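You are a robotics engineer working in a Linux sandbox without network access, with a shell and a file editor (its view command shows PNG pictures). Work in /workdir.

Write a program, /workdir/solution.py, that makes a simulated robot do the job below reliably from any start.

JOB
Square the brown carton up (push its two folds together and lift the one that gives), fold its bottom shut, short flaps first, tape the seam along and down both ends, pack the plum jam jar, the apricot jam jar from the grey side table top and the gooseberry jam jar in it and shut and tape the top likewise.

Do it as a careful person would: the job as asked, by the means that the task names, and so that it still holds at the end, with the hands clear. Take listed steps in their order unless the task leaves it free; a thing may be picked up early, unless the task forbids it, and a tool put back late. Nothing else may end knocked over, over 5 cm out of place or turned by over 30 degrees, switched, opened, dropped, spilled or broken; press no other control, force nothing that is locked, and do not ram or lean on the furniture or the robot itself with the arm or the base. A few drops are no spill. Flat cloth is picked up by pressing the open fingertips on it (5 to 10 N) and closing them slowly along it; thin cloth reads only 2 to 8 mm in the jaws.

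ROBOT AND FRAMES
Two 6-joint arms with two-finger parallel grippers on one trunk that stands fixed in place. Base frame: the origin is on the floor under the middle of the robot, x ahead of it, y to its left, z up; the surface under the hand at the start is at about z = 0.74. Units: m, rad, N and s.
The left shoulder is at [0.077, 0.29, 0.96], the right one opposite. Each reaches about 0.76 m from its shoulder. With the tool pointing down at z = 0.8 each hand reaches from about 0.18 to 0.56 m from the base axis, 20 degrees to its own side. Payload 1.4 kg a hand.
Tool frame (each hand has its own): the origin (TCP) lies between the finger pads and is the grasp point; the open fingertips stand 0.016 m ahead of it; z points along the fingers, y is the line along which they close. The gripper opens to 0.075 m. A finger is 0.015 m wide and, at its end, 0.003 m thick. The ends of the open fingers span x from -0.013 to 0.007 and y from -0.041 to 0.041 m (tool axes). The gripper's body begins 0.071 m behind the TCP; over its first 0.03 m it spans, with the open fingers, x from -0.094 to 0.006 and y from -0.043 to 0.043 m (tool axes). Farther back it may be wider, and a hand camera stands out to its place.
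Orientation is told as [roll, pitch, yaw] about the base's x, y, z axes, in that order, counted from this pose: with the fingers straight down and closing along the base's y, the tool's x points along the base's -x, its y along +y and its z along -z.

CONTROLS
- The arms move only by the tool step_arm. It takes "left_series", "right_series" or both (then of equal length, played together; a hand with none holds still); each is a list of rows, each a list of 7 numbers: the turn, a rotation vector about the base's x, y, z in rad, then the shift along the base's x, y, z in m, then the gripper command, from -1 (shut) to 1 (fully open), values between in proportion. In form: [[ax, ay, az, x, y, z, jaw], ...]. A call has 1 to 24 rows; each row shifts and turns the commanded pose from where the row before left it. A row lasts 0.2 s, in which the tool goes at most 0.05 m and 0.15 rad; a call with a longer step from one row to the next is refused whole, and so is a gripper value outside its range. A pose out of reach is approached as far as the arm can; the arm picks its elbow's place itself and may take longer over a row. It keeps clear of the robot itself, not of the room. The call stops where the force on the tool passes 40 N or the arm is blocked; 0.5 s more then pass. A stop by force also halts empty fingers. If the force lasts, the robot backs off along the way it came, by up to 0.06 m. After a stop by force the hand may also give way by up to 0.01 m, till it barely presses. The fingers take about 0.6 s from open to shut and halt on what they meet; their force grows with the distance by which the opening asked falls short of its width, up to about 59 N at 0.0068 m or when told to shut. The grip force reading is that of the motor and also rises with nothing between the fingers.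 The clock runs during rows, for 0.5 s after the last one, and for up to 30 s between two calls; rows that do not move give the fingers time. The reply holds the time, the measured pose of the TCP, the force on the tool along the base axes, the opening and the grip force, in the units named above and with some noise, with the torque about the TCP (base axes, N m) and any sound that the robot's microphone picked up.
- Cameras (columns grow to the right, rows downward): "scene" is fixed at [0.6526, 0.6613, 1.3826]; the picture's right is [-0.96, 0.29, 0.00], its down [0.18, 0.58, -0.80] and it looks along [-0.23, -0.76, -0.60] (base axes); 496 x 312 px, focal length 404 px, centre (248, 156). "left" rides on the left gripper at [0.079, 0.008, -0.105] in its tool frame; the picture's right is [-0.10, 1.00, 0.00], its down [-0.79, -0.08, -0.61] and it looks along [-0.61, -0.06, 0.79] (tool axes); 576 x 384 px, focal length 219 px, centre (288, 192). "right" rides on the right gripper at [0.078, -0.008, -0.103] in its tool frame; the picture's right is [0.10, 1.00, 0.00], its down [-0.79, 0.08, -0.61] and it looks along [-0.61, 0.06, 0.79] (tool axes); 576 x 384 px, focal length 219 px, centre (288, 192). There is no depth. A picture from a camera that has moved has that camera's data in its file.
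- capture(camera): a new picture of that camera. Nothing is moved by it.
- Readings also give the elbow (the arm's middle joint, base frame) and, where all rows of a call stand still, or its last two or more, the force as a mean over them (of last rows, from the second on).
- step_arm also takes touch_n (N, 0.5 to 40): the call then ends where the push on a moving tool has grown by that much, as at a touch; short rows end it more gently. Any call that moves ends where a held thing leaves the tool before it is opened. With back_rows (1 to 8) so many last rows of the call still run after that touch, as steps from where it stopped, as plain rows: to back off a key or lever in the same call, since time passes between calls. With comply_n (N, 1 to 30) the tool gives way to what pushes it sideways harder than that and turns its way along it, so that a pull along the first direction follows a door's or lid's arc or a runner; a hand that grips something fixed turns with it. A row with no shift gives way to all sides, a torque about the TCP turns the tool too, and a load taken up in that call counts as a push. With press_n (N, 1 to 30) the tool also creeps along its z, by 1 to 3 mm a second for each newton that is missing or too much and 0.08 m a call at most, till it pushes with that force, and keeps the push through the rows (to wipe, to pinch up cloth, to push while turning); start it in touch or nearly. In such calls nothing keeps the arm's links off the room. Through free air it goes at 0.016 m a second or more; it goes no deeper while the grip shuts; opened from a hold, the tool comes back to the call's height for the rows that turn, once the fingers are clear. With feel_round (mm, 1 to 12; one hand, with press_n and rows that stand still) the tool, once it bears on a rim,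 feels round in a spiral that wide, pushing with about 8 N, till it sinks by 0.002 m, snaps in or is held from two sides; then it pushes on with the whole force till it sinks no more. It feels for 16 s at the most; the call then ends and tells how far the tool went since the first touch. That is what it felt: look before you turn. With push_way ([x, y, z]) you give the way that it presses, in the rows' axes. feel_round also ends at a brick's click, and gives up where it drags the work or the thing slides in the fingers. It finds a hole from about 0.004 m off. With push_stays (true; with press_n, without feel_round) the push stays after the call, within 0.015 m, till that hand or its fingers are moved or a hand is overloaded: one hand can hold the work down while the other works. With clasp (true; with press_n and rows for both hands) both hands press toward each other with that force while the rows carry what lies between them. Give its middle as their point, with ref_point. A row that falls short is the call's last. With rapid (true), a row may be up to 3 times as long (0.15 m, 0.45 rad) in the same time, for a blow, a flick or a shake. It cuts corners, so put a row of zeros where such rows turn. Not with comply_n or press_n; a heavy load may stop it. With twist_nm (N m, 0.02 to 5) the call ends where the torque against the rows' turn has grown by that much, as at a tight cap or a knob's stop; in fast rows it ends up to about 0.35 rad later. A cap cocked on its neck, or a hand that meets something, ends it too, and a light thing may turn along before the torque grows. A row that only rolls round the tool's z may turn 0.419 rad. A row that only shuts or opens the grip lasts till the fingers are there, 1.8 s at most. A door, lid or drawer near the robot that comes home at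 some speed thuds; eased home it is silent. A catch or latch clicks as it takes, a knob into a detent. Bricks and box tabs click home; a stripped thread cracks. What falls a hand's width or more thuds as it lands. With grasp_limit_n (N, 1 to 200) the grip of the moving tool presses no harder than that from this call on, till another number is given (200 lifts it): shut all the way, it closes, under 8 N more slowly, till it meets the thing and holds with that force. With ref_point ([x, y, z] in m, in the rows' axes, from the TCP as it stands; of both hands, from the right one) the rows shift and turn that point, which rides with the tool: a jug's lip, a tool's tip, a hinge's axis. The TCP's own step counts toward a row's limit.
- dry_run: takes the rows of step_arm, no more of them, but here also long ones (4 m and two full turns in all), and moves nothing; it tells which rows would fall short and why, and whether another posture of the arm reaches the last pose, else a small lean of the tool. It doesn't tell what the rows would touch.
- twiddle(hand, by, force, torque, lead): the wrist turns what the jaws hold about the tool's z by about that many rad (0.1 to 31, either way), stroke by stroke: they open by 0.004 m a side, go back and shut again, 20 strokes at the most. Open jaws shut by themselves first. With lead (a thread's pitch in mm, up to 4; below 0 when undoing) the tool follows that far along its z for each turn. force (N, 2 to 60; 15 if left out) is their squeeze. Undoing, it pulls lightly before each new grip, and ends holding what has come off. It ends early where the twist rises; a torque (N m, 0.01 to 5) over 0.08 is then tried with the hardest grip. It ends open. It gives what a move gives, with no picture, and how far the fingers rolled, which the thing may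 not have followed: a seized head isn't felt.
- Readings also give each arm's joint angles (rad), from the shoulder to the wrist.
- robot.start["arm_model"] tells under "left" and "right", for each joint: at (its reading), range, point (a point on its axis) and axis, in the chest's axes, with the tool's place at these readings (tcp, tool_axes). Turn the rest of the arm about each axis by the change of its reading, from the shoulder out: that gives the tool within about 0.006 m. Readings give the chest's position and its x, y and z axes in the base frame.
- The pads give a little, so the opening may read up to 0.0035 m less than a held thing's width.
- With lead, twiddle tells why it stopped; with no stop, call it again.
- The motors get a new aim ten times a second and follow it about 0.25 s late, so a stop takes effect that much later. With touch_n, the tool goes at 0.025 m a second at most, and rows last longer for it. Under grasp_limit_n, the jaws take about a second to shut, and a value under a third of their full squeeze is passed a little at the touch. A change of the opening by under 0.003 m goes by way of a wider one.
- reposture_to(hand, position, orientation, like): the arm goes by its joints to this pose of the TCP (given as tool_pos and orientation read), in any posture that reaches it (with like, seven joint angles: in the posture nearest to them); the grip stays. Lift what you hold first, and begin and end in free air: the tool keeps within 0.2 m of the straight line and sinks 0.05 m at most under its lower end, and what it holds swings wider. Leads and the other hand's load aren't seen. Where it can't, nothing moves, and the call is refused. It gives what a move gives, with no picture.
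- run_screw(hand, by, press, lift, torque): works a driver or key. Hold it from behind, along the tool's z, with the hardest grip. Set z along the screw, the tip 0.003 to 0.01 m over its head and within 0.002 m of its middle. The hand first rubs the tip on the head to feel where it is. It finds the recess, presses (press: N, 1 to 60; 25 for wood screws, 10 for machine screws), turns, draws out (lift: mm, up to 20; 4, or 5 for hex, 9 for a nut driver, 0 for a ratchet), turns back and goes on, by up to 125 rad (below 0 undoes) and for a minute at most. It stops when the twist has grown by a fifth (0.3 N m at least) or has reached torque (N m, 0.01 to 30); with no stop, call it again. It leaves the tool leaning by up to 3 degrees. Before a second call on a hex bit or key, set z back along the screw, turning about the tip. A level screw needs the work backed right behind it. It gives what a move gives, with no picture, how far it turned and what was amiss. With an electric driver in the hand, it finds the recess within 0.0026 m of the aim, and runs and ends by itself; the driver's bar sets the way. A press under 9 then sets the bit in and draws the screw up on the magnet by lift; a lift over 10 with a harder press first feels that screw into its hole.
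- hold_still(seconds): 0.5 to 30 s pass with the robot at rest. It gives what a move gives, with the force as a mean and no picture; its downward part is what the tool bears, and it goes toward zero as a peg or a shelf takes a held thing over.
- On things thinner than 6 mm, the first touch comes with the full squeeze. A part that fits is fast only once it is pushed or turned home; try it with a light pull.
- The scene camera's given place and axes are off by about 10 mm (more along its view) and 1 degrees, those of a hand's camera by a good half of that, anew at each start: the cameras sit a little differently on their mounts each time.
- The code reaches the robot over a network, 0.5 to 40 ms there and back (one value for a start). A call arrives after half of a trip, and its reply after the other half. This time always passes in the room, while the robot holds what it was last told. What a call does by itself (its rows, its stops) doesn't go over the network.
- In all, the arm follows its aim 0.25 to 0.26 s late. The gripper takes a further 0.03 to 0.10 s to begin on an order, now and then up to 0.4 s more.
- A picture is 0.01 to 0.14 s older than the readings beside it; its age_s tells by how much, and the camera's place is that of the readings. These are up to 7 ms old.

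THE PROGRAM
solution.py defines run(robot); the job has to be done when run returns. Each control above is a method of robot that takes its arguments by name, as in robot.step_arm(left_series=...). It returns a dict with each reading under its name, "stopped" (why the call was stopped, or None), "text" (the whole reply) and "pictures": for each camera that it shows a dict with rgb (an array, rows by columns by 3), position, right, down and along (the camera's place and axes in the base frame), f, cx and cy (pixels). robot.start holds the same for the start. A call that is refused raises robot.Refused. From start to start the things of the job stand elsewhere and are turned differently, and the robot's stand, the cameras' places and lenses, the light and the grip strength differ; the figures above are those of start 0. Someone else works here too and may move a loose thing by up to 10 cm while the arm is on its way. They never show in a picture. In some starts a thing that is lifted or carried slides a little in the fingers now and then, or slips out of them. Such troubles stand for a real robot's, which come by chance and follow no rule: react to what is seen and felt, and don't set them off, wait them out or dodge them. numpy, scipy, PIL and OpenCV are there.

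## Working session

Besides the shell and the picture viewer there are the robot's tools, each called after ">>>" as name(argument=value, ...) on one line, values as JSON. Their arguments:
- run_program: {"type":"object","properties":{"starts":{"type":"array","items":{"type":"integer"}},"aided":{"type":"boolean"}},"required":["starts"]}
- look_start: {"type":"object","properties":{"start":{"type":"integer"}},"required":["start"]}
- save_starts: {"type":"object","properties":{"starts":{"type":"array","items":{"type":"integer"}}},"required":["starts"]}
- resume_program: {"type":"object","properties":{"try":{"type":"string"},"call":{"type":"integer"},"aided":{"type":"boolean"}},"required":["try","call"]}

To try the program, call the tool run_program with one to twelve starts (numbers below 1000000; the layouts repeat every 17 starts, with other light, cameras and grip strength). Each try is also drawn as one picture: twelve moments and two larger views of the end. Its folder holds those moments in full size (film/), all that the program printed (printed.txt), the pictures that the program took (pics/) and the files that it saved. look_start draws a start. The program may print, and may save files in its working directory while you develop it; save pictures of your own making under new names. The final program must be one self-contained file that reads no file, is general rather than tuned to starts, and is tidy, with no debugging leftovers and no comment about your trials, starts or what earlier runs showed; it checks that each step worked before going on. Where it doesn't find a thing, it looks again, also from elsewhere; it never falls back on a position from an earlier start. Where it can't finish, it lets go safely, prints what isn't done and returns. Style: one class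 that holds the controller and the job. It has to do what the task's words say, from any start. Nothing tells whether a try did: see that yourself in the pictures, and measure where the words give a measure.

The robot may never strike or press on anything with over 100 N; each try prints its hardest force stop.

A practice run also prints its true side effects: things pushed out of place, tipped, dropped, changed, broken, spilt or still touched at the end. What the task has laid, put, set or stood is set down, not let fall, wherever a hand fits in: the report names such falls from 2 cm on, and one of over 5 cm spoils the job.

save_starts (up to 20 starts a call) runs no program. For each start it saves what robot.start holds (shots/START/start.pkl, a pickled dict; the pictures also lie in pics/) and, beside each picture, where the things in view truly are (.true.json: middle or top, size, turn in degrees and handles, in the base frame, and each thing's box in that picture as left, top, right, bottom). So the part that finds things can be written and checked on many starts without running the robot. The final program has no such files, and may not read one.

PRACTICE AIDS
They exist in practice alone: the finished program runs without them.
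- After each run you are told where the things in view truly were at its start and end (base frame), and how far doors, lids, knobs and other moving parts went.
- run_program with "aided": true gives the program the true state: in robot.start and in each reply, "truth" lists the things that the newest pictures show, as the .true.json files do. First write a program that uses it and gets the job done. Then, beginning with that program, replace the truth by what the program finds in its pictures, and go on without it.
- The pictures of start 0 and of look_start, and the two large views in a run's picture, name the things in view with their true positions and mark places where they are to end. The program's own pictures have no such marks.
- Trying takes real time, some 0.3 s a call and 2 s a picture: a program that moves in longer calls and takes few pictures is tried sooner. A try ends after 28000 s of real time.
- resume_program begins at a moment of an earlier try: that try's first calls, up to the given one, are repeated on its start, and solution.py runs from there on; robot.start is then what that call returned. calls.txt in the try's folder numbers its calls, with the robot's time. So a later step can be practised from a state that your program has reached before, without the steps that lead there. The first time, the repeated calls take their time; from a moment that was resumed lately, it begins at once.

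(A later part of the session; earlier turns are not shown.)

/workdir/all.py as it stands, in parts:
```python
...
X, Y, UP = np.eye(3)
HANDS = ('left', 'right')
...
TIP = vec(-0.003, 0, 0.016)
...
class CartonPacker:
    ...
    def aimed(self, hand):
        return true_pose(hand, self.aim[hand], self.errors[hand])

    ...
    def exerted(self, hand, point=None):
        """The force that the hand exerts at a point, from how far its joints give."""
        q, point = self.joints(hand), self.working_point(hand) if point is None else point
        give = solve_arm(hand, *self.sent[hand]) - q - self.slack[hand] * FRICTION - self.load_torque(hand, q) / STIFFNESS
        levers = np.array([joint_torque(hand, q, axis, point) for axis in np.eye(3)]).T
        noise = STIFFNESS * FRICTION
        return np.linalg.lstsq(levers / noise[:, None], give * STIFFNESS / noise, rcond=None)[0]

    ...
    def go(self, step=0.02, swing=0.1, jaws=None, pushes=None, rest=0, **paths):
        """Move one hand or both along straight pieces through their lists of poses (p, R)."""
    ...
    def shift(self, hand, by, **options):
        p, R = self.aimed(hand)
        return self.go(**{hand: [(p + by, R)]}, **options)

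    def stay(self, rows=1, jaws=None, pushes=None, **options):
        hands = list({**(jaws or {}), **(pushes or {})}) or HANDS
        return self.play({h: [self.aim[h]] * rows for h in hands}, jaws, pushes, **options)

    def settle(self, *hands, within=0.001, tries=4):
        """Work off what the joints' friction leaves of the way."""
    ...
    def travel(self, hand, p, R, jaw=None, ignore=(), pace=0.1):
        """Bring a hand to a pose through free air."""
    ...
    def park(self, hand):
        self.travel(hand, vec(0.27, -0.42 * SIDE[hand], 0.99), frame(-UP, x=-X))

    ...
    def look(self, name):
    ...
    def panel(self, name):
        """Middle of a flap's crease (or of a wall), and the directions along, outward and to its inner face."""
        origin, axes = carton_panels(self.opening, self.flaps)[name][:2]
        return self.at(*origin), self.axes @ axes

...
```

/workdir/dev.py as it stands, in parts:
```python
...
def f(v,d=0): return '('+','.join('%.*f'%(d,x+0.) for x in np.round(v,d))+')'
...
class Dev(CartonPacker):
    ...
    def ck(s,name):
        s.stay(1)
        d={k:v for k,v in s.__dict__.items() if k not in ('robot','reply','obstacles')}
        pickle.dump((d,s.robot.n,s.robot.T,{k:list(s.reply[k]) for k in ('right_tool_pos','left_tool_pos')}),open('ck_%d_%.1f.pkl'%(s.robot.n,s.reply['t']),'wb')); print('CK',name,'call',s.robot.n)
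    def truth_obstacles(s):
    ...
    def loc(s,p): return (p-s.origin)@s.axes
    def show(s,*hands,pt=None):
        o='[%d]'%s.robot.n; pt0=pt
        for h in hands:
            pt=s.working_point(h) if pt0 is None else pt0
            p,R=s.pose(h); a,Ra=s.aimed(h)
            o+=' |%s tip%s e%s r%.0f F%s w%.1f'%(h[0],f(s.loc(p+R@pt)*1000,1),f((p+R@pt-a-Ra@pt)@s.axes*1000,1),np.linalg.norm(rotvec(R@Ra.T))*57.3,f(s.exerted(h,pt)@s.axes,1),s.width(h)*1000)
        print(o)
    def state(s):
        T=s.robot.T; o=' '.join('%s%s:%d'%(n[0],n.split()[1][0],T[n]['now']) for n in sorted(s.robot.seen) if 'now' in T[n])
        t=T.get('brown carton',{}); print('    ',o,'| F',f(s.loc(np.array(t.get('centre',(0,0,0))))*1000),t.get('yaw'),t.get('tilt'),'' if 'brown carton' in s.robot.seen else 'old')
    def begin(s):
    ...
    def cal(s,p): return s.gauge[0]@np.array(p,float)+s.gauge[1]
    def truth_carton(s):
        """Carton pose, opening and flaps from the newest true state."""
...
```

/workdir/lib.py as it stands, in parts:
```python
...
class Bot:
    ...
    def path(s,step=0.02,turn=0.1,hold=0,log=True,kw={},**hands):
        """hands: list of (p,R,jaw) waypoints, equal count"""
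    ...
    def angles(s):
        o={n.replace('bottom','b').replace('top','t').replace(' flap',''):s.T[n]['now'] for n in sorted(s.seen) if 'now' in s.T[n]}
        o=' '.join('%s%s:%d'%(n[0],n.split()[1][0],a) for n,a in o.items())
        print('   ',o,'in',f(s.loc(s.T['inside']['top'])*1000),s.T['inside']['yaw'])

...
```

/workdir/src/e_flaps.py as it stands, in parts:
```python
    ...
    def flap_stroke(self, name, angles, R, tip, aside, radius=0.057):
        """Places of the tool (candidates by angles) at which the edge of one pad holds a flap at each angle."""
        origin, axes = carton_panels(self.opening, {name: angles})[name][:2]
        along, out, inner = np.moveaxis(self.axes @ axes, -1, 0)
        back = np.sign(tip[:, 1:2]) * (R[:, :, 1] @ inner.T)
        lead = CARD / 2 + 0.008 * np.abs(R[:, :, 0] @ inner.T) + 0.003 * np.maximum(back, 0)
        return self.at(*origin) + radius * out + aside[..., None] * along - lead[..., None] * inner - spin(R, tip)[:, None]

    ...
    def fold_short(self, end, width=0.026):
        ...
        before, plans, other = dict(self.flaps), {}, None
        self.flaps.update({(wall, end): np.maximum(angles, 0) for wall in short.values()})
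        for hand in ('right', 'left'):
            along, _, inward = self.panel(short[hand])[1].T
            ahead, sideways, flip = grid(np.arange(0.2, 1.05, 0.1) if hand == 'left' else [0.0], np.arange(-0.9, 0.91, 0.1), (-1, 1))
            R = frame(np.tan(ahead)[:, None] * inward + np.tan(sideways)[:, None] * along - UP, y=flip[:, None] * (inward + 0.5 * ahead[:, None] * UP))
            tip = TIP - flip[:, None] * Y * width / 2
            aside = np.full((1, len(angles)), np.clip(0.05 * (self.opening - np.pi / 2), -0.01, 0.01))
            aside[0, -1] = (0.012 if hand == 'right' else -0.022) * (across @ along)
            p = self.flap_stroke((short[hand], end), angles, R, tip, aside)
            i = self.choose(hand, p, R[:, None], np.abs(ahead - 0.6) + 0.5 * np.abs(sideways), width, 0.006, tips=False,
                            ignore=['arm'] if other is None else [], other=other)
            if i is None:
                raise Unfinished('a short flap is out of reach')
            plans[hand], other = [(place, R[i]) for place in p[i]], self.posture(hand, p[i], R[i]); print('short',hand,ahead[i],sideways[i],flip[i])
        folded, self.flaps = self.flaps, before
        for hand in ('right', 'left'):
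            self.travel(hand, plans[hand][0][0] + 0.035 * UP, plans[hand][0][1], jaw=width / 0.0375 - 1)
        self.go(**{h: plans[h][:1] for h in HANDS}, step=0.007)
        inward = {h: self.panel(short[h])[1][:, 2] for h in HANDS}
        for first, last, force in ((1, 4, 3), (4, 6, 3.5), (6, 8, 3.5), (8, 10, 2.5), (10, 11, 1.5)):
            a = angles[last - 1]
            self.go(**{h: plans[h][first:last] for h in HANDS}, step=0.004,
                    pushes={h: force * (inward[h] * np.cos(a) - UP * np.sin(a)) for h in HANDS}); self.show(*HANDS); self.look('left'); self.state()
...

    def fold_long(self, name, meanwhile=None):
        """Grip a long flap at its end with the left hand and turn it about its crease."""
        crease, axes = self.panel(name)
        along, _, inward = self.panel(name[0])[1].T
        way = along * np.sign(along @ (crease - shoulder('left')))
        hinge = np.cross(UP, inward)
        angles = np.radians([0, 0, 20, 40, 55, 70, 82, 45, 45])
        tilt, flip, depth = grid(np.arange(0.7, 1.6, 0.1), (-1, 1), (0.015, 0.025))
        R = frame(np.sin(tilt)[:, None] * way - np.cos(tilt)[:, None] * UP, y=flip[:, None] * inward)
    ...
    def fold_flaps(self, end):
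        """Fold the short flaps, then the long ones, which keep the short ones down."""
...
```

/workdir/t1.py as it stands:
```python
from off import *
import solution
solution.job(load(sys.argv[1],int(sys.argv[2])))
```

View /workdir/v/m.png

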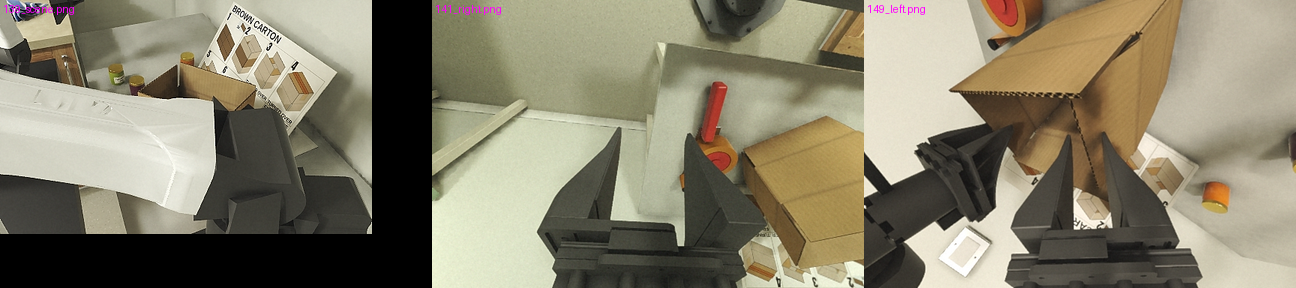

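```bash
cd /workdir; python3 - <<'E'
p='src/e_flaps.py'; s=open(p).read()
a=s.index("        folded, self.flaps = self.flaps, before"); b=s.index("    def fold_long(")
s=s[:a]+'''        self.flaps = before
        for hand in ('right', 'left'):
            self.travel(hand, plans[hand][0][0] + 0.035 * UP, plans[hand][0][1], jaw=width / 0.0375 - 1)
        self.go(**{h: plans[h][:1] for h in HANDS}, step=0.007)
        inward = {h: self.panel(short[h])[1][:, 2] for h in HANDS}
        for first, last in ((1, 4), (4, 6), (6, 7), (7, 8), (8, 10), (10, 11)):
            a = angles[last - 1]
            force = 3.5 if first == 1 else np.clip(np.mean([np.linalg.norm(self.exerted(h)) for h in HANDS]), 2, 5.5)
            pushes = {h: min(force, 2 if last > 8 else 9) * (inward[h] * np.cos(a) - UP * np.sin(a)) for h in HANDS}
            self.go(**{h: plans[h][first:last] for h in HANDS}, step=0.004, pushes=pushes); self.show(*HANDS); self.look('left'); self.state()
        R = plans['right'][0][1]
        self.go(right=plans['right'][8:4:-1] + [(plans['right'][5][0] + 0.015 * UP, R)], step=0.008, pushes={'right': np.zeros(3)})
        self.flaps.update({(short['left'], end): angles[-1], (short['right'], end): np.radians(56)})
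        self.stay(3, jaws={'right': 1.0}); self.look('right'); self.look('scene'); self.truth_carton(); self.ck('half')
        along, _, inward = self.panel(short['right'])[1].T
        tip = TIP - np.sign(R[:, 1] @ inward) * Y * 0.0375
        p = self.flap_stroke((short['right'], end), np.radians([42, 54, 65, 75, 85, 94]), R[None], tip[None],
                             np.full((1, 6), 0.012 * (across @ along)), radius=0.0635)[0]
        self.go(right=[(p[0], R)], step=0.008)
        self.settle('right')
        self.go(right=[(place, R) for place in p[1:]], step=0.004, pushes={'right': -3 * UP}); self.show(*HANDS); self.look('left'); self.state()
        self.shift('left', 0.03 * UP - 0.07 * self.aimed('left')[1][:, 2], step=0.012, pushes={'left': np.zeros(3)})
        self.stay(2, pushes={'right': -4.5 * UP}); self.show(*HANDS); self.look('right'); self.look('scene'); self.truth_carton()
        self.flaps.update({(wall, end): np.radians(92) for wall in short.values()})

'''+s[b:]
s=s.replace("aside[0, -1] = (0.012 if hand == 'right' else -0.022) * (across @ along)","aside[0, -1] = (0.0 if hand == 'right' else -0.022) * (across @ along)")
open(p,'w').write(s)
p='dev.py'; s=open(p).read()
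s=s.replace("f(s.loc(np.array(t.get('centre',(0,0,0))))*1000)","f((s.loc(s.cal(t.get('centre',(0,0,0))))-(0,0,0.002))*1000)")
s=s.replace("""if 'now' in T[n])
        t=T""","""if 'now' in T[n] and abs(T[n]['now'])>1.5 and not n.startswith(('back wall','right wall')))
        t=T""")
open(p,'w').write(s)
E
cat > solution.py <<'E'
import sys; sys.path.insert(0,'/workdir')
from dev import *
def job(s):
    s.truth_obstacles()
    s.fold_flaps('bottom'); s.park('left'); s.look('scene'); s.truth_carton(); s.ck('folded')
def run(robot): job(Dev(robot))
E
time python3 t1.py 040 113 2>&1 | grep -v '^  File\|^    '
```

```text
short right 0.0 -0.40000000000000013 1
short left 0.6000000000000001 0.2999999999999997 -1
long 1.2999999999999998 1 0.025
long 1.0999999999999999 -1 0.025
real	0m2.086s
user	0m1.828s
sys	0m0.185s
```

>>> resume_program(try="040_start2", call=113, aided=true)

```text
start 2: the program ran to its end; ended at 347 s after 78 calls; force stops 1, the hardest at 40 N; side effects: none; picture: runs/041_start2/film.png
truly, at the start (base frame, m): plum jam jar middle [0.383, 0.275, 0.771], turned 109.0 degrees; brown carton inside top [0.395, 0.121, 0.813], turned -103.0 degrees; apricot jam jar middle [0.593, 0.385, 0.771], turned 123.0 degrees; gooseberry jam jar middle [0.34, 0.402, 0.771], turned 23.0 degrees; brown carton back bottom flap middle [0.323, -0.006, 0.751], turned to 0.0 degrees (shut 90.0, open 0.0); brown carton right bottom flap middle [0.32, -0.036, 0.744], turned to -0.0 degrees (shut 90.0, open 0.0); brown carton back wall middle [0.404, -0.025, 0.751], turned to 178.0 degrees (shut 90.0, open 0.0); brown carton right wall middle [0.398, -0.055, 0.744], turned to 2.0 degrees (shut 90.0, open 0.0); brown carton front bottom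 flap middle [0.355, 0.13, 0.742], turned to 0.0 degrees (shut 90.0, open 0.0); brown carton left bottom flap middle [0.365, 0.158, 0.748], turned to 0.0 degrees (shut 90.0, open 0.0); brown carton back top flap middle [0.486, -0.044, 0.751], turned to 0.0 degrees (shut 90.0, open 0.0); brown carton right top flap middle [0.475, -0.073, 0.744], turned to -0.0 degrees (shut 90.0, open 0.0); brown carton left wall middle [0.443, 0.14, 0.748], turned to 2.0 degrees (shut 90.0, open 0.0); brown carton front top flap middle [0.518, 0.092, 0.742], turned to 0.0 degrees (shut 90.0, open 0.0); brown carton left top flap middle [0.521, 0.122, 0.748], turned to 0.0 degrees (shut 90.0, open 0.0); red tape gun middle [0.439, -0.239, 0.769], turned 8.0 degrees
truly, at the end (base frame, m): brown carton middle [0.327, -0.055, 0.886], turned -43.0 degrees; plum jam jar middle [0.389, 0.307, 0.771], turned 109.0 degrees; brown carton inside top [0.357, -0.024, 0.815], turned -43.0 degrees; apricot jam jar middle [0.593, 0.385, 0.771], turned 123.0 degrees; gooseberry jam jar middle [0.34, 0.402, 0.771], turned 23.0 degrees; brown carton right top flap middle [0.35, -0.185, 0.813], turned to -1.4 degrees (shut 90.0, open 0.0); brown carton front top flap middle [0.27, -0.116, 0.884], turned to 0.6 degrees (shut 90.0, open 0.0); red tape gun middle [0.439, -0.239, 0.769], turned 8.0 degrees; brown carton right wall middle [0.404, -0.126, 0.814], turned to 87.4 degrees (shut 90.0, open 0.0); dish cloth middle [0.07, 0.719, 0.915], its own corners [[0.038, 0.695, 0.901], [0.091, 0.643, 0.903], [0.173, 0.76, 0.901], [-0.041, 0.786, 0.901]], 39% lying open; brown carton back top flap middle [0.276, -0.118, 0.742], turned to 1.3 degrees (shut 90.0, open 0.0); brown carton left top flap middle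 [0.202, -0.045, 0.813], turned to 1.3 degrees (shut 90.0, open 0.0); brown carton right bottom flap middle [0.424, -0.06, 0.814], turned to 61.3 degrees (shut 90.0, open 0.0); brown carton left bottom flap middle [0.321, 0.035, 0.817], turned to 64.0 degrees (shut 90.0, open 0.0); brown carton back wall middle [0.334, -0.057, 0.743], turned to 92.6 degrees (shut 90.0, open 0.0); brown carton front bottom flap middle [0.385, 0.006, 0.889], turned to -1.9 degrees (shut 90.0, open 0.0)
truly, parts that move: brown carton back bottom flap turns from 90 (shut) to 0 (open) degrees: 0 at the start, -7.6 to 0.1 on the way, -2.8 at the end; brown carton right bottom flap turns from 90 (shut) to 0 (open) degrees: -0 at the start, -0 to 105.4 on the way, 61.3 at the end; brown carton back wall turns from 90 (shut) to 0 (open) degrees: 178 at the start, 87.1 to 178 on the way, 92.6 at the end; brown carton right wall turns from 90 (shut) to 0 (open) degrees: 2 at the start, 2 to 92.8 on the way, 87.4 at the end; brown carton front bottom flap turns from 90 (shut) to 0 (open) degrees: 0 at the start, -21.9 to 14.6 on the way, -1.9 at the end; brown carton left bottom flap turns from 90 (shut) to 0 (open) degrees: 0 at the start, 0 to 113.2 on the way, 64 at the end; brown carton back top flap turns from 90 (shut) to 0 (open) degrees: 0 at the start, 0 to 1.6 on the way, 1.3 at the end; brown carton right top flap turns from 90 (shut) to 0 (open) degrees: -0 at the start, -1.4 to -0 on the way, -1.4 at the end
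.1) r0 F(-0.2,2.8,0.0) w25.9 |r tip(-48.8,-43.8,84.3) e(-5.8,-3.2,1.0) r2 F(0.8,2.1,-0.2) w26.1
     bb:-5 lb:99 lw:87 rb:96 | F (-9,0,0) -49.0 90 
     truth 12 res 1.3 moved (5,-7,0) (0.0,-0.1,1.7) open 87.2 rb:53 bb:-5 lb:99
CK half call 140
[146] |l tip(47.8,-36.9,42.3) e(12.5,11.2,0.4) r3 F(-1.4,1.4,-0.3) w25.2 |r tip(-20.2,-53.1,94.1) e(-14.7,-8.3,-1.4) r2 F(1.5,4.9,0.8) w74.4
     bb:-5 lb:113 lw:87 rb:81 | F (10,0,-2) -51.0 90 
[150] |l tip(74.8,-133.3,32.3) e(-1.3,0.8,0.6) r0 F(-0.1,0.0,-0.2) w26.0 |r tip(-13.3,-41.4,92.4) e(-7.8,3.4,-3.1) r2 F(1.6,3.1,-0.7) w75.0
     truth 11 res 1.2 moved (-12,12,0) (0.1,0.0,-2.1) open 87.6 rb:98 bb:-5 lb:64
CK short call 154
long 1.2999999999999998 1 0.025
[158] |l tip(58.2,-94.3,1.9) e(-0.7,0.3,-0.2) r0 F(3.3,-2.0,-0.3) w2.6 |r tip(-26.2,-40.8,95.3) e(-7.9,3.9,-2.9) r2 F(1.6,3.0,-0.8) w75.0
     bb:-5 lb:64 lw:87 rb:99 | F (0,0,-1) -51.0 90 
[160] |l tip(48.7,-116.7,57.8) e(-10.1,-42.0,17.5) r17 F(-2.3,7.0,-2.8) w9.7 |r tip(-29.2,-46.2,112.3) e(-10.9,-1.5,14.1) r4 F(1.9,2.2,-3.6) w74.6
     bb:-5 fb:14 lb:66 lw:92 rb:105 | F (-1,-28,20) -59.0 103 
   [163] STOP stopped in row 8 (right hand): the force on the tool passed its limit at 40 N (the readings are from after the stop); the commanded pose is now the measured one
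      gaps right {'carton': -5, 'arm': 7} (0.63,0.61,1.14,0.96,1.67,0.14)
   [165] left hand out of reach, approached as far as the arm can: row 8 (row 8: joint 4 at its end (1 is at the shoulder); short by 0.004 m and 0.052 rad)
      gaps left {'carton': 4} (0.34,0.48,2.49,-1.51,0.75,1.24)
[165] |l tip(46.3,-113.0,45.9) e(0.0,0.0,0.0) r0 F(0.0,0.0,0.0) w2.6
     bb:-5 lb:64 lw:88 rb:61 | F (17,-71,-56) -67.0 154 
     bb:-3 fb:-6 lb:64 rb:61 | F (44,-27,-51) -44.0 178 
long 0.9999999999999999 -1 0.025
[175] |l tip(53.5,-94.0,147.6) e(-0.6,-4.1,1.7) r1 F(-3.7,3.5,1.0) w0.0 |r tip(-214.3,-118.1,-306.0) e(5.8,-2.2,-3.0) r1 F(-1.0,1.2,0.1) w74.9
     bb:-3 bt:1 fb:-6 lb:64 rb:61 | F (44,-27,-51) -44.0 178 
[177] |l tip(63.5,-53.0,110.0) e(9.4,19.0,-1.6) r5 F(4.0,-3.7,-2.1) w0.0 |r tip(-214.3,-118.1,-306.0) e(5.8,-2.2,-3.0) r1 F(-1.0,1.2,0.1) w74.9
     bb:-3 bt:1 fb:-6 lb:64 rb:61 | F (44,-27,-51) -44.0 178 
[180] |l tip(54.8,-57.6,106.6) e(0.7,-3.8,2.2) r1 F(3.1,0.6,-2.0) w0.0
     fb:3 lb:64 rb:61 | F (36,-26,-46) -44.0 180 
     bb:-2 fb:-1 lb:64 lw:87 rb:61 | F (39,-27,-52) -43.0 179 
     truth 10 res 1.2 moved (-63,1,29) (-58.6,67.2,6.2) open 87.4 rb:61 lb:64 fb:-1 bb:45
CK folded call 191
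```

```bash
cd /workdir; ls; wc -l src/*.py dev.py off.py solution.py; cat solution.py
```

```text
__pycache__
all.py
an1.py
an2.py
an3.py
an4.py
an5.py
an6.py
body.py
dev.py
lay.py
lib.py
model.py
mont.py
off.py
pics
rd.py
runs
shots
solution.py
src
start0
t1.py
tips.py
v
viz.py
  190 src/a_geometry.py
  125 src/b_things.py
  396 src/c_motion.py
  100 src/d_carton.py
  105 src/e_flaps.py
  106 dev.py
   27 off.py
    6 solution.py
 1055 total
import sys; sys.path.insert(0,'/workdir')
from dev import *
def job(s):
    s.truth_obstacles()
    s.fold_flaps('bottom'); s.park('left'); s.look('scene'); s.truth_carton(); s.ck('folded')
def run(robot): job(Dev(robot))
```

```bash
cd /workdir; cat src/a_geometry.py src/b_things.py
```

```text
import cv2
import numpy as np
from scipy.ndimage import map_coordinates
from scipy.optimize import least_squares
from scipy.spatial.transform import Rotation

TABLE = 0.74
X, Y, UP = np.eye(3)
HANDS = ('left', 'right')
SIDE = {'left': -1.0, 'right': 1.0}
OTHER = {'left': 'right', 'right': 'left'}


def vec(*values):
    return np.array(values, float)


def unit(v):
    v = np.asarray(v, float)
    return v / (np.linalg.norm(v, axis=-1, keepdims=True) + 1e-12)


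def turn(rotvec):
    return Rotation.from_rotvec(rotvec).as_matrix()


def rotvec(R):
    return Rotation.from_matrix(R).as_rotvec()


def heading(angle):
    return vec(np.cos(angle), np.sin(angle), 0)


def bearing(v):
    return np.arctan2(v[..., 1], v[..., 0])


def spin(R, v):
    """Apply one or many rotations to one or many vectors."""
    return np.einsum('...ij,...j->...i', R, v)


def frame(z, x=None, y=None):
    """Axes with the given z and with x or y as near as can be to the given one."""
    z = unit(z)
    if x is None:
        x = np.cross(y, z)
    x = unit(x - z * np.sum(x * z, -1, keepdims=True))
    return np.stack([x, np.cross(z, x), z], -1)


def leaning(azimuth, tilt, roll):
    """Tool axes for fingers that lean by tilt from straight down toward azimuth."""
    azimuth, tilt, roll = (a[..., None] for a in np.broadcast_arrays(azimuth, tilt, roll))
    e = np.cos(azimuth) * X + np.sin(azimuth) * Y
    z, x = e * np.sin(tilt) - UP * np.cos(tilt), -e * np.cos(tilt) - UP * np.sin(tilt)
    return frame(z, x=x * np.cos(roll) + np.cross(z, x) * np.sin(roll))


def grid(*axes):
    return [a.ravel() for a in np.meshgrid(*axes, indexing='ij')]


# ---------------------------------------------------------------- the arms

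UPPER, FORE, BEND, KNUCKLE = 0.264, 0.25224, 0.24017, 0.0739
WRIST_TO_TCP = vec(0.044, 0, 0.1663)
LIMITS = np.array([[-2.583, 3.019], [-1.536, 2.059], [0.035, 3.054],
                   [-1.536, 1.536], [0.035, 3.107], [-2.059, 2.059]])
STIFFNESS = vec(80, 80, 80, 10, 10, 10)
FRICTION = vec(0.003, 0.006, 0.004, 0.005, 0.004, 0.004)
TIP = vec(-0.003, 0, 0.016)


def shoulder(hand):
    return vec(0.06, -0.3 * SIDE[hand], 0.96)


def chain(hand, q):
    """TCP, tool axes, a point on each joint's axis and the axes, for any number of postures."""
    side = SIDE[hand]
    a = [q[..., i, None] for i in range(6)]
    out = np.cos(side * a[0]) * X + np.sin(side * a[0]) * Y
    across = np.cos(side * a[0]) * Y - np.sin(side * a[0]) * X
    fore, pitch = a[1] + a[2] - BEND, a[1] + a[2] + a[3] - np.pi / 2
    ahead = np.cos(pitch) * out - np.sin(pitch) * UP
    under = -np.sin(pitch) * out - np.cos(pitch) * UP
    root = shoulder(hand) + 0.02 * out
    elbow = root + UPPER * (np.sin(a[1]) * out + np.cos(a[1]) * UP)
    knuckle = elbow + FORE * (np.sin(fore) * out + np.cos(fore) * UP)
    wrist = knuckle + KNUCKLE * ahead
    z = np.sin(a[4]) * ahead + side * np.cos(a[4]) * across
    beside = np.sin(a[4]) * across - side * np.cos(a[4]) * ahead
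    c, s = np.cos(side * a[5]), np.sin(side * a[5])
    R = np.stack([c * under + s * beside, c * beside - s * under, z], -1)
    points = np.stack([root - 0.02 * out, root, elbow, knuckle, wrist, wrist], -2)
    axes = np.stack([side * UP + 0 * out, across, across, across, side * under, side * z], -2)
    return wrist + R @ WRIST_TO_TCP, R, points, axes


def solve_arm(hand, p, R):
    """Joint angles for any number of tool poses; an elbow bent too little marks one out of reach."""
    side = SIDE[hand]
    w = p - R @ WRIST_TO_TCP - shoulder(hand)
    yaw = np.arctan2(w[..., 1], w[..., 0])
    c, s = np.cos(yaw)[..., None], np.sin(yaw)[..., None]
    out, across = c * X + s * Y, c * Y - s * X
    x, z = R[..., 0], R[..., 2]
    pitch = np.arctan2(-z[..., 2] + 0 * yaw, np.sum(z * out, -1))
    under = -np.sin(pitch)[..., None] * out - np.cos(pitch)[..., None] * UP
    roll = np.arctan2(np.sum(np.cross(under, x) * z, -1), np.sum(under * x, -1))
    r = np.hypot(w[..., 0], w[..., 1]) - 0.02 - KNUCKLE * np.cos(pitch)
    height = w[..., 2] + KNUCKLE * np.sin(pitch)
    bend = np.arccos(np.clip((r * r + height ** 2 - UPPER ** 2 - FORE ** 2) / (2 * UPPER * FORE), -1, 1))
    lean = np.arctan2(r, height) - np.arctan2(FORE * np.sin(bend), UPPER + FORE * np.cos(bend))
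    swing = np.arccos(np.clip(side * np.sum(z * across, -1), -1, 1))
    return np.stack([side * yaw, lean, bend + BEND, pitch + np.pi / 2 - lean - bend - BEND, swing, side * roll], -1)


def joint_margin(q):
    """How far (rad) a posture is from the joints' ends and from a stretched elbow."""
    return np.minimum(np.minimum(q - LIMITS[:, 0], LIMITS[:, 1] - q).min(-1), q[..., 2] - BEND - 0.35)


def eased(hand, p, R, by=0.25):
    """Tool axes tilted away from the shoulder, which the wrist needs when the hand is high."""
    return turn(by * unit(np.cross(p - shoulder(hand), UP))) @ R


def joint_torque(hand, q, force, point):
    """Torques with which the joints exert a force at a point given in tool axes."""
    p, R, points, axes = chain(hand, q)
    lever = (p + spin(R, point))[..., None, :] - points
    return np.sum(np.cross(axes, lever) * np.asarray(force)[..., None, :], -1)


def weight_torque(hand, q):
    """Torques with which the joints bear the arm's own weight."""
    p, R, points, axes = chain(hand, q)
    middles = [(points[..., i, :] + points[..., i + 1, :]) / 2 for i in (1, 2, 3, 4)] + [p + R @ vec(-0.035, 0, -0.1)]
    torque = np.zeros(q.shape)
    for i, (mass, middle) in enumerate(zip((1.2, 0.9, 0.45, 0.4, 0.6), middles)):
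        lever = middle[..., None, :] - points[..., :i + 2, :]
        torque[..., :i + 2] += 9.81 * mass * np.cross(axes[..., :i + 2, :], lever)[..., 2]
    return torque


# An arm's errors: joint zeros, camera shift and turn, give under weight, base shift and turn, focal length.
ERROR_MEAN = np.r_[np.zeros(12), 0.001, 0.0015, 0.009, 0.0, np.zeros(7)]
ERROR_SPREAD = np.r_[[0.04] * 6, [0.007] * 3, [0.01] * 3, 0.001, 0.002, 0.006, 0.015, [0.005] * 3, [0.01] * 3, 0.01]


def true_pose(hand, q, errors):
    """Where the tool truly is when the joints read q."""
    p, R = chain(hand, q + errors[:6] - np.r_[0, errors[12:16], 0] * weight_torque(hand, q))[:2]
    base = turn(errors[19:22])
    return shoulder(hand) + errors[16:19] + (p - shoulder(hand)) @ base.T, base @ R


def readings_for(hand, p, R, errors):
    """What the joints read when the tool truly is at p, R."""
    base = turn(errors[19:22])
    q = solve_arm(hand, shoulder(hand) + (p - shoulder(hand) - errors[16:19]) @ base, base.T @ R) - errors[:6]
    return q + np.r_[0, errors[12:16], 0] * weight_torque(hand, q)


def hand_balls(hand, width):
    """Balls (x, y, z, radius in tool axes) that fill the hand, all but its fingertips."""
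    balls = []
    for s in (-1, 1):
        for x, z, r in ((-0.001, -0.02, 0.005), (-0.018, -0.02, 0.005), (-0.002, -0.04, 0.007), (-0.004, -0.06, 0.01),
                        (-0.033, -0.048, 0.009), (-0.058, -0.064, 0.009), (-0.082, -0.07, 0.009)):
            balls.append((x, s * (width / 2 + r), z, r))
        for x in (-0.005, -0.044, -0.083):
            balls.append((x, s * max(0.034, width / 2 + 0.012), -0.086, 0.013))
    balls += [(x, 0, -0.086, 0.014) for x in (-0.005, -0.083)]
    balls += [(-0.044, 0, z, 0.032) for z in (-0.105, -0.135, -0.166)]
    balls += [(0.079, -0.008 * SIDE[hand], -0.104, 0.02), (0.045, 0, -0.12, 0.01), (0.01, 0, -0.125, 0.01)]
    return np.array(balls)


def box_distance(P, low, high):
    d = np.maximum(low - P, P - high)
    return np.linalg.norm(np.maximum(d, 0), axis=-1) + np.minimum(d.max(-1), 0)


def post_distance(P, middle, radius, top):
    d = np.stack([np.linalg.norm(P[..., :2] - middle[:2], axis=-1) - radius, P[..., 2] - top], -1)
    return np.linalg.norm(np.maximum(d, 0), axis=-1) + np.minimum(d.max(-1), 0)


# ---------------------------------------------------------------- the carton

LONG, SHORT, DEEP, CARD, FLAP = 0.2, 0.14, 0.096, 0.004, 0.07
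FLAT = np.radians(2)


def carton_panels(opening, flaps=None):
    """Panels by name as (origin, axes, low, high), in the frame of the front wall's outer face:
    x along the wall, y toward the top flaps, z into the carton. Flaps are named by wall and end."""
    rise = SHORT * vec(-np.cos(opening), 0, np.sin(opening))
    corners = [vec(-LONG / 2, 0, CARD), vec(LONG / 2, 0, CARD)]
    corners += [corners[1] + rise, corners[0] + rise]
    panels = {}
    for i, wall in enumerate(('front', 'left', 'back', 'right')):
        a, b = corners[i], corners[(i + 1) % 4]
        along, half = unit(b - a), np.linalg.norm(b - a) / 2
        inward = vec(-along[2], 0, along[0])
        panels[wall] = ((a + b) / 2, np.column_stack([along, Y, inward]),
                        vec(-half, -DEEP / 2, -CARD), vec(half, DEEP / 2, 0))
        crease, inset = (DEEP / 2 - CARD, 0.004) if i % 2 else (DEEP / 2, 0.003)
        for end, s in (('bottom', -1), ('top', 1)):
            angle = np.asarray((flaps or {}).get((wall, end), 0.0))[..., None]
            out = s * Y * np.cos(angle) + inward * np.sin(angle)
            face = inward * np.cos(angle) - s * Y * np.sin(angle)
            panels[wall, end] = ((a + b) / 2 + s * crease * Y - inward * CARD / 2, np.stack([along + 0 * out, out, face], -1),
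                                 vec(inset - half, 0, -CARD / 2), vec(half - inset, FLAP, CARD / 2))
    return panels


def flat_marks():
    """Points on the rim and the slots of the flat carton's upper layer, with the outward direction at each."""
    def top(u):
        return 2 * CARD + min(LONG / 2 - u, SHORT) * FLAT
    edges = [((-0.24, -0.044), (-0.24, 0.044), -X, False), ((0.1, -0.042), (0.1, 0.042), X, False)]
    for s in (-1, 1):
        edges += [((-0.235, s * 0.118), (-0.045, s * 0.118), s * Y, False),
                  ((-0.237, s * 0.052), (-0.237, s * 0.116), -X, False),
                  ((0.096, s * 0.052), (0.096, s * 0.11), X, False),
                  ((-0.043, s * 0.052), (-0.043, s * 0.116), X, True),
                  ((-0.036, s * 0.052), (-0.036, s * 0.11), -X, True)]
    marks = [((u, v, top(u)), outward, slot) for a, b, outward, slot in edges
             for u, v in np.linspace(a, b, int(np.linalg.norm(np.subtract(a, b)) / 0.005))]
    return [np.array(column) for column in zip(*marks)]


# ---------------------------------------------------------------- pictures

def project(view, P):
    d = (P - view['place']) @ view['axes']
    return d[..., :2] / np.maximum(d[..., 2:], 1e-3) * view['f'] + view['centre']


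def rays(view, pixels):
    d = (np.asarray(pixels, float) - view['centre']) / view['f']
    return np.concatenate([d, np.ones(d.shape[:-1] + (1,))], -1) @ view['axes'].T


def onto_level(view, pixels, height):
    d = rays(view, pixels)
    return view['place'] + d * (height - view['place'][2]) / np.minimum(d[..., 2:], -1e-6)


def sample(image, pixels):
    return map_coordinates(image, [pixels[..., 1] - 0.5, pixels[..., 0] - 0.5], order=1, mode='nearest')


def in_sight(view, pixels, border=4):
    """Which pixels lie in the picture and are not covered by the camera's own hand."""
    u, v = pixels[..., 0], pixels[..., 1]
    rows, columns = view['rgb'].shape[:2]
    seen = (u > border) & (u < columns - border) & (v > border) & (v < rows - border)
    if view['name'] in HANDS:
        spread = np.abs(u - 288) - view['width'] * 750
        seen &= ~((v > 148) & (spread < np.minimum(12 + (v - 148) * 0.85, 115))
                  & ((spread > -14 - (v - 148) * 0.1) | (v > 240)))
    return seen


def edge_normals(view, P, along, outward):
    """Pixels of points on edges, and the unit normals there that point the outward way."""
    pixels = project(view, P)
    normals = unit(project(view, P + 1e-3 * along) - pixels)[:, ::-1] * (-1, 1)
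    return pixels, normals * np.sign(np.sum((project(view, P + 1e-3 * outward) - pixels) * normals, 1))[:, None]


def steepest_drop(image, pixels, normals, reach):
    """Where along each normal the image falls most within reach, and by how much."""
    steps = np.arange(-reach - 1.25, reach + 1.26, 0.25)
    profile = sample(image, pixels[:, None] + steps[:, None] * normals[:, None])
    drop = profile[:, :-8] - profile[:, 8:]
    i, k = np.arange(len(drop)), drop[:, 1:-1].argmax(1) + 1
    bend = np.maximum(2 * drop[i, k] - drop[i, k + 1] - drop[i, k - 1], 1e-6)
    shift = steps[k + 4] + np.clip(0.125 * (drop[i, k + 1] - drop[i, k - 1]) / bend, -0.2, 0.2)
    return pixels + shift[:, None] * normals, drop[i, k]


def softened(residuals, scale):
    """Residuals whose squares grow only slowly beyond scale, so that strays count little."""
    return np.sign(residuals) * np.sqrt(np.log1p((residuals / scale) ** 2))


def fingertip_pixels(views):
    """The two open fingertips, from pictures in which only the background changes."""
    grey = np.percentile([v['rgb'][125:215, 190:386].astype(np.float32).mean(2) for v in views], 70, axis=0)
    grey = cv2.resize(grey, None, fx=8, fy=8, interpolation=cv2.INTER_CUBIC)
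    tips = []
    for left in (0, 98):
        part = grey[:, left * 8:(left + 98) * 8]
        level = (np.percentile(part[-100:], 20) + np.median(part[:160])) / 2
        for _ in range(2):
            labels = cv2.connectedComponents((part < level).astype(np.uint8))[1]
            if not labels[-1].any():
                return None
            rows, columns = np.nonzero(labels == np.bincount(labels[-1][labels[-1] > 0]).argmax())
            row = rows.min()
            column = columns[rows < row + 16].mean()
            if row < 40 or not 30 < column < 750:
                return None
            c = int(column)
            level = (np.percentile(part[row + 30:row + 70, c - 20:c + 20], 10)
                     + np.median(part[row - 40:row - 16, c - 30:c + 30])) / 2
        tips.append((190 + left + (column + 0.5) / 8, 125 + row / 8))
    return np.array(tips)
```

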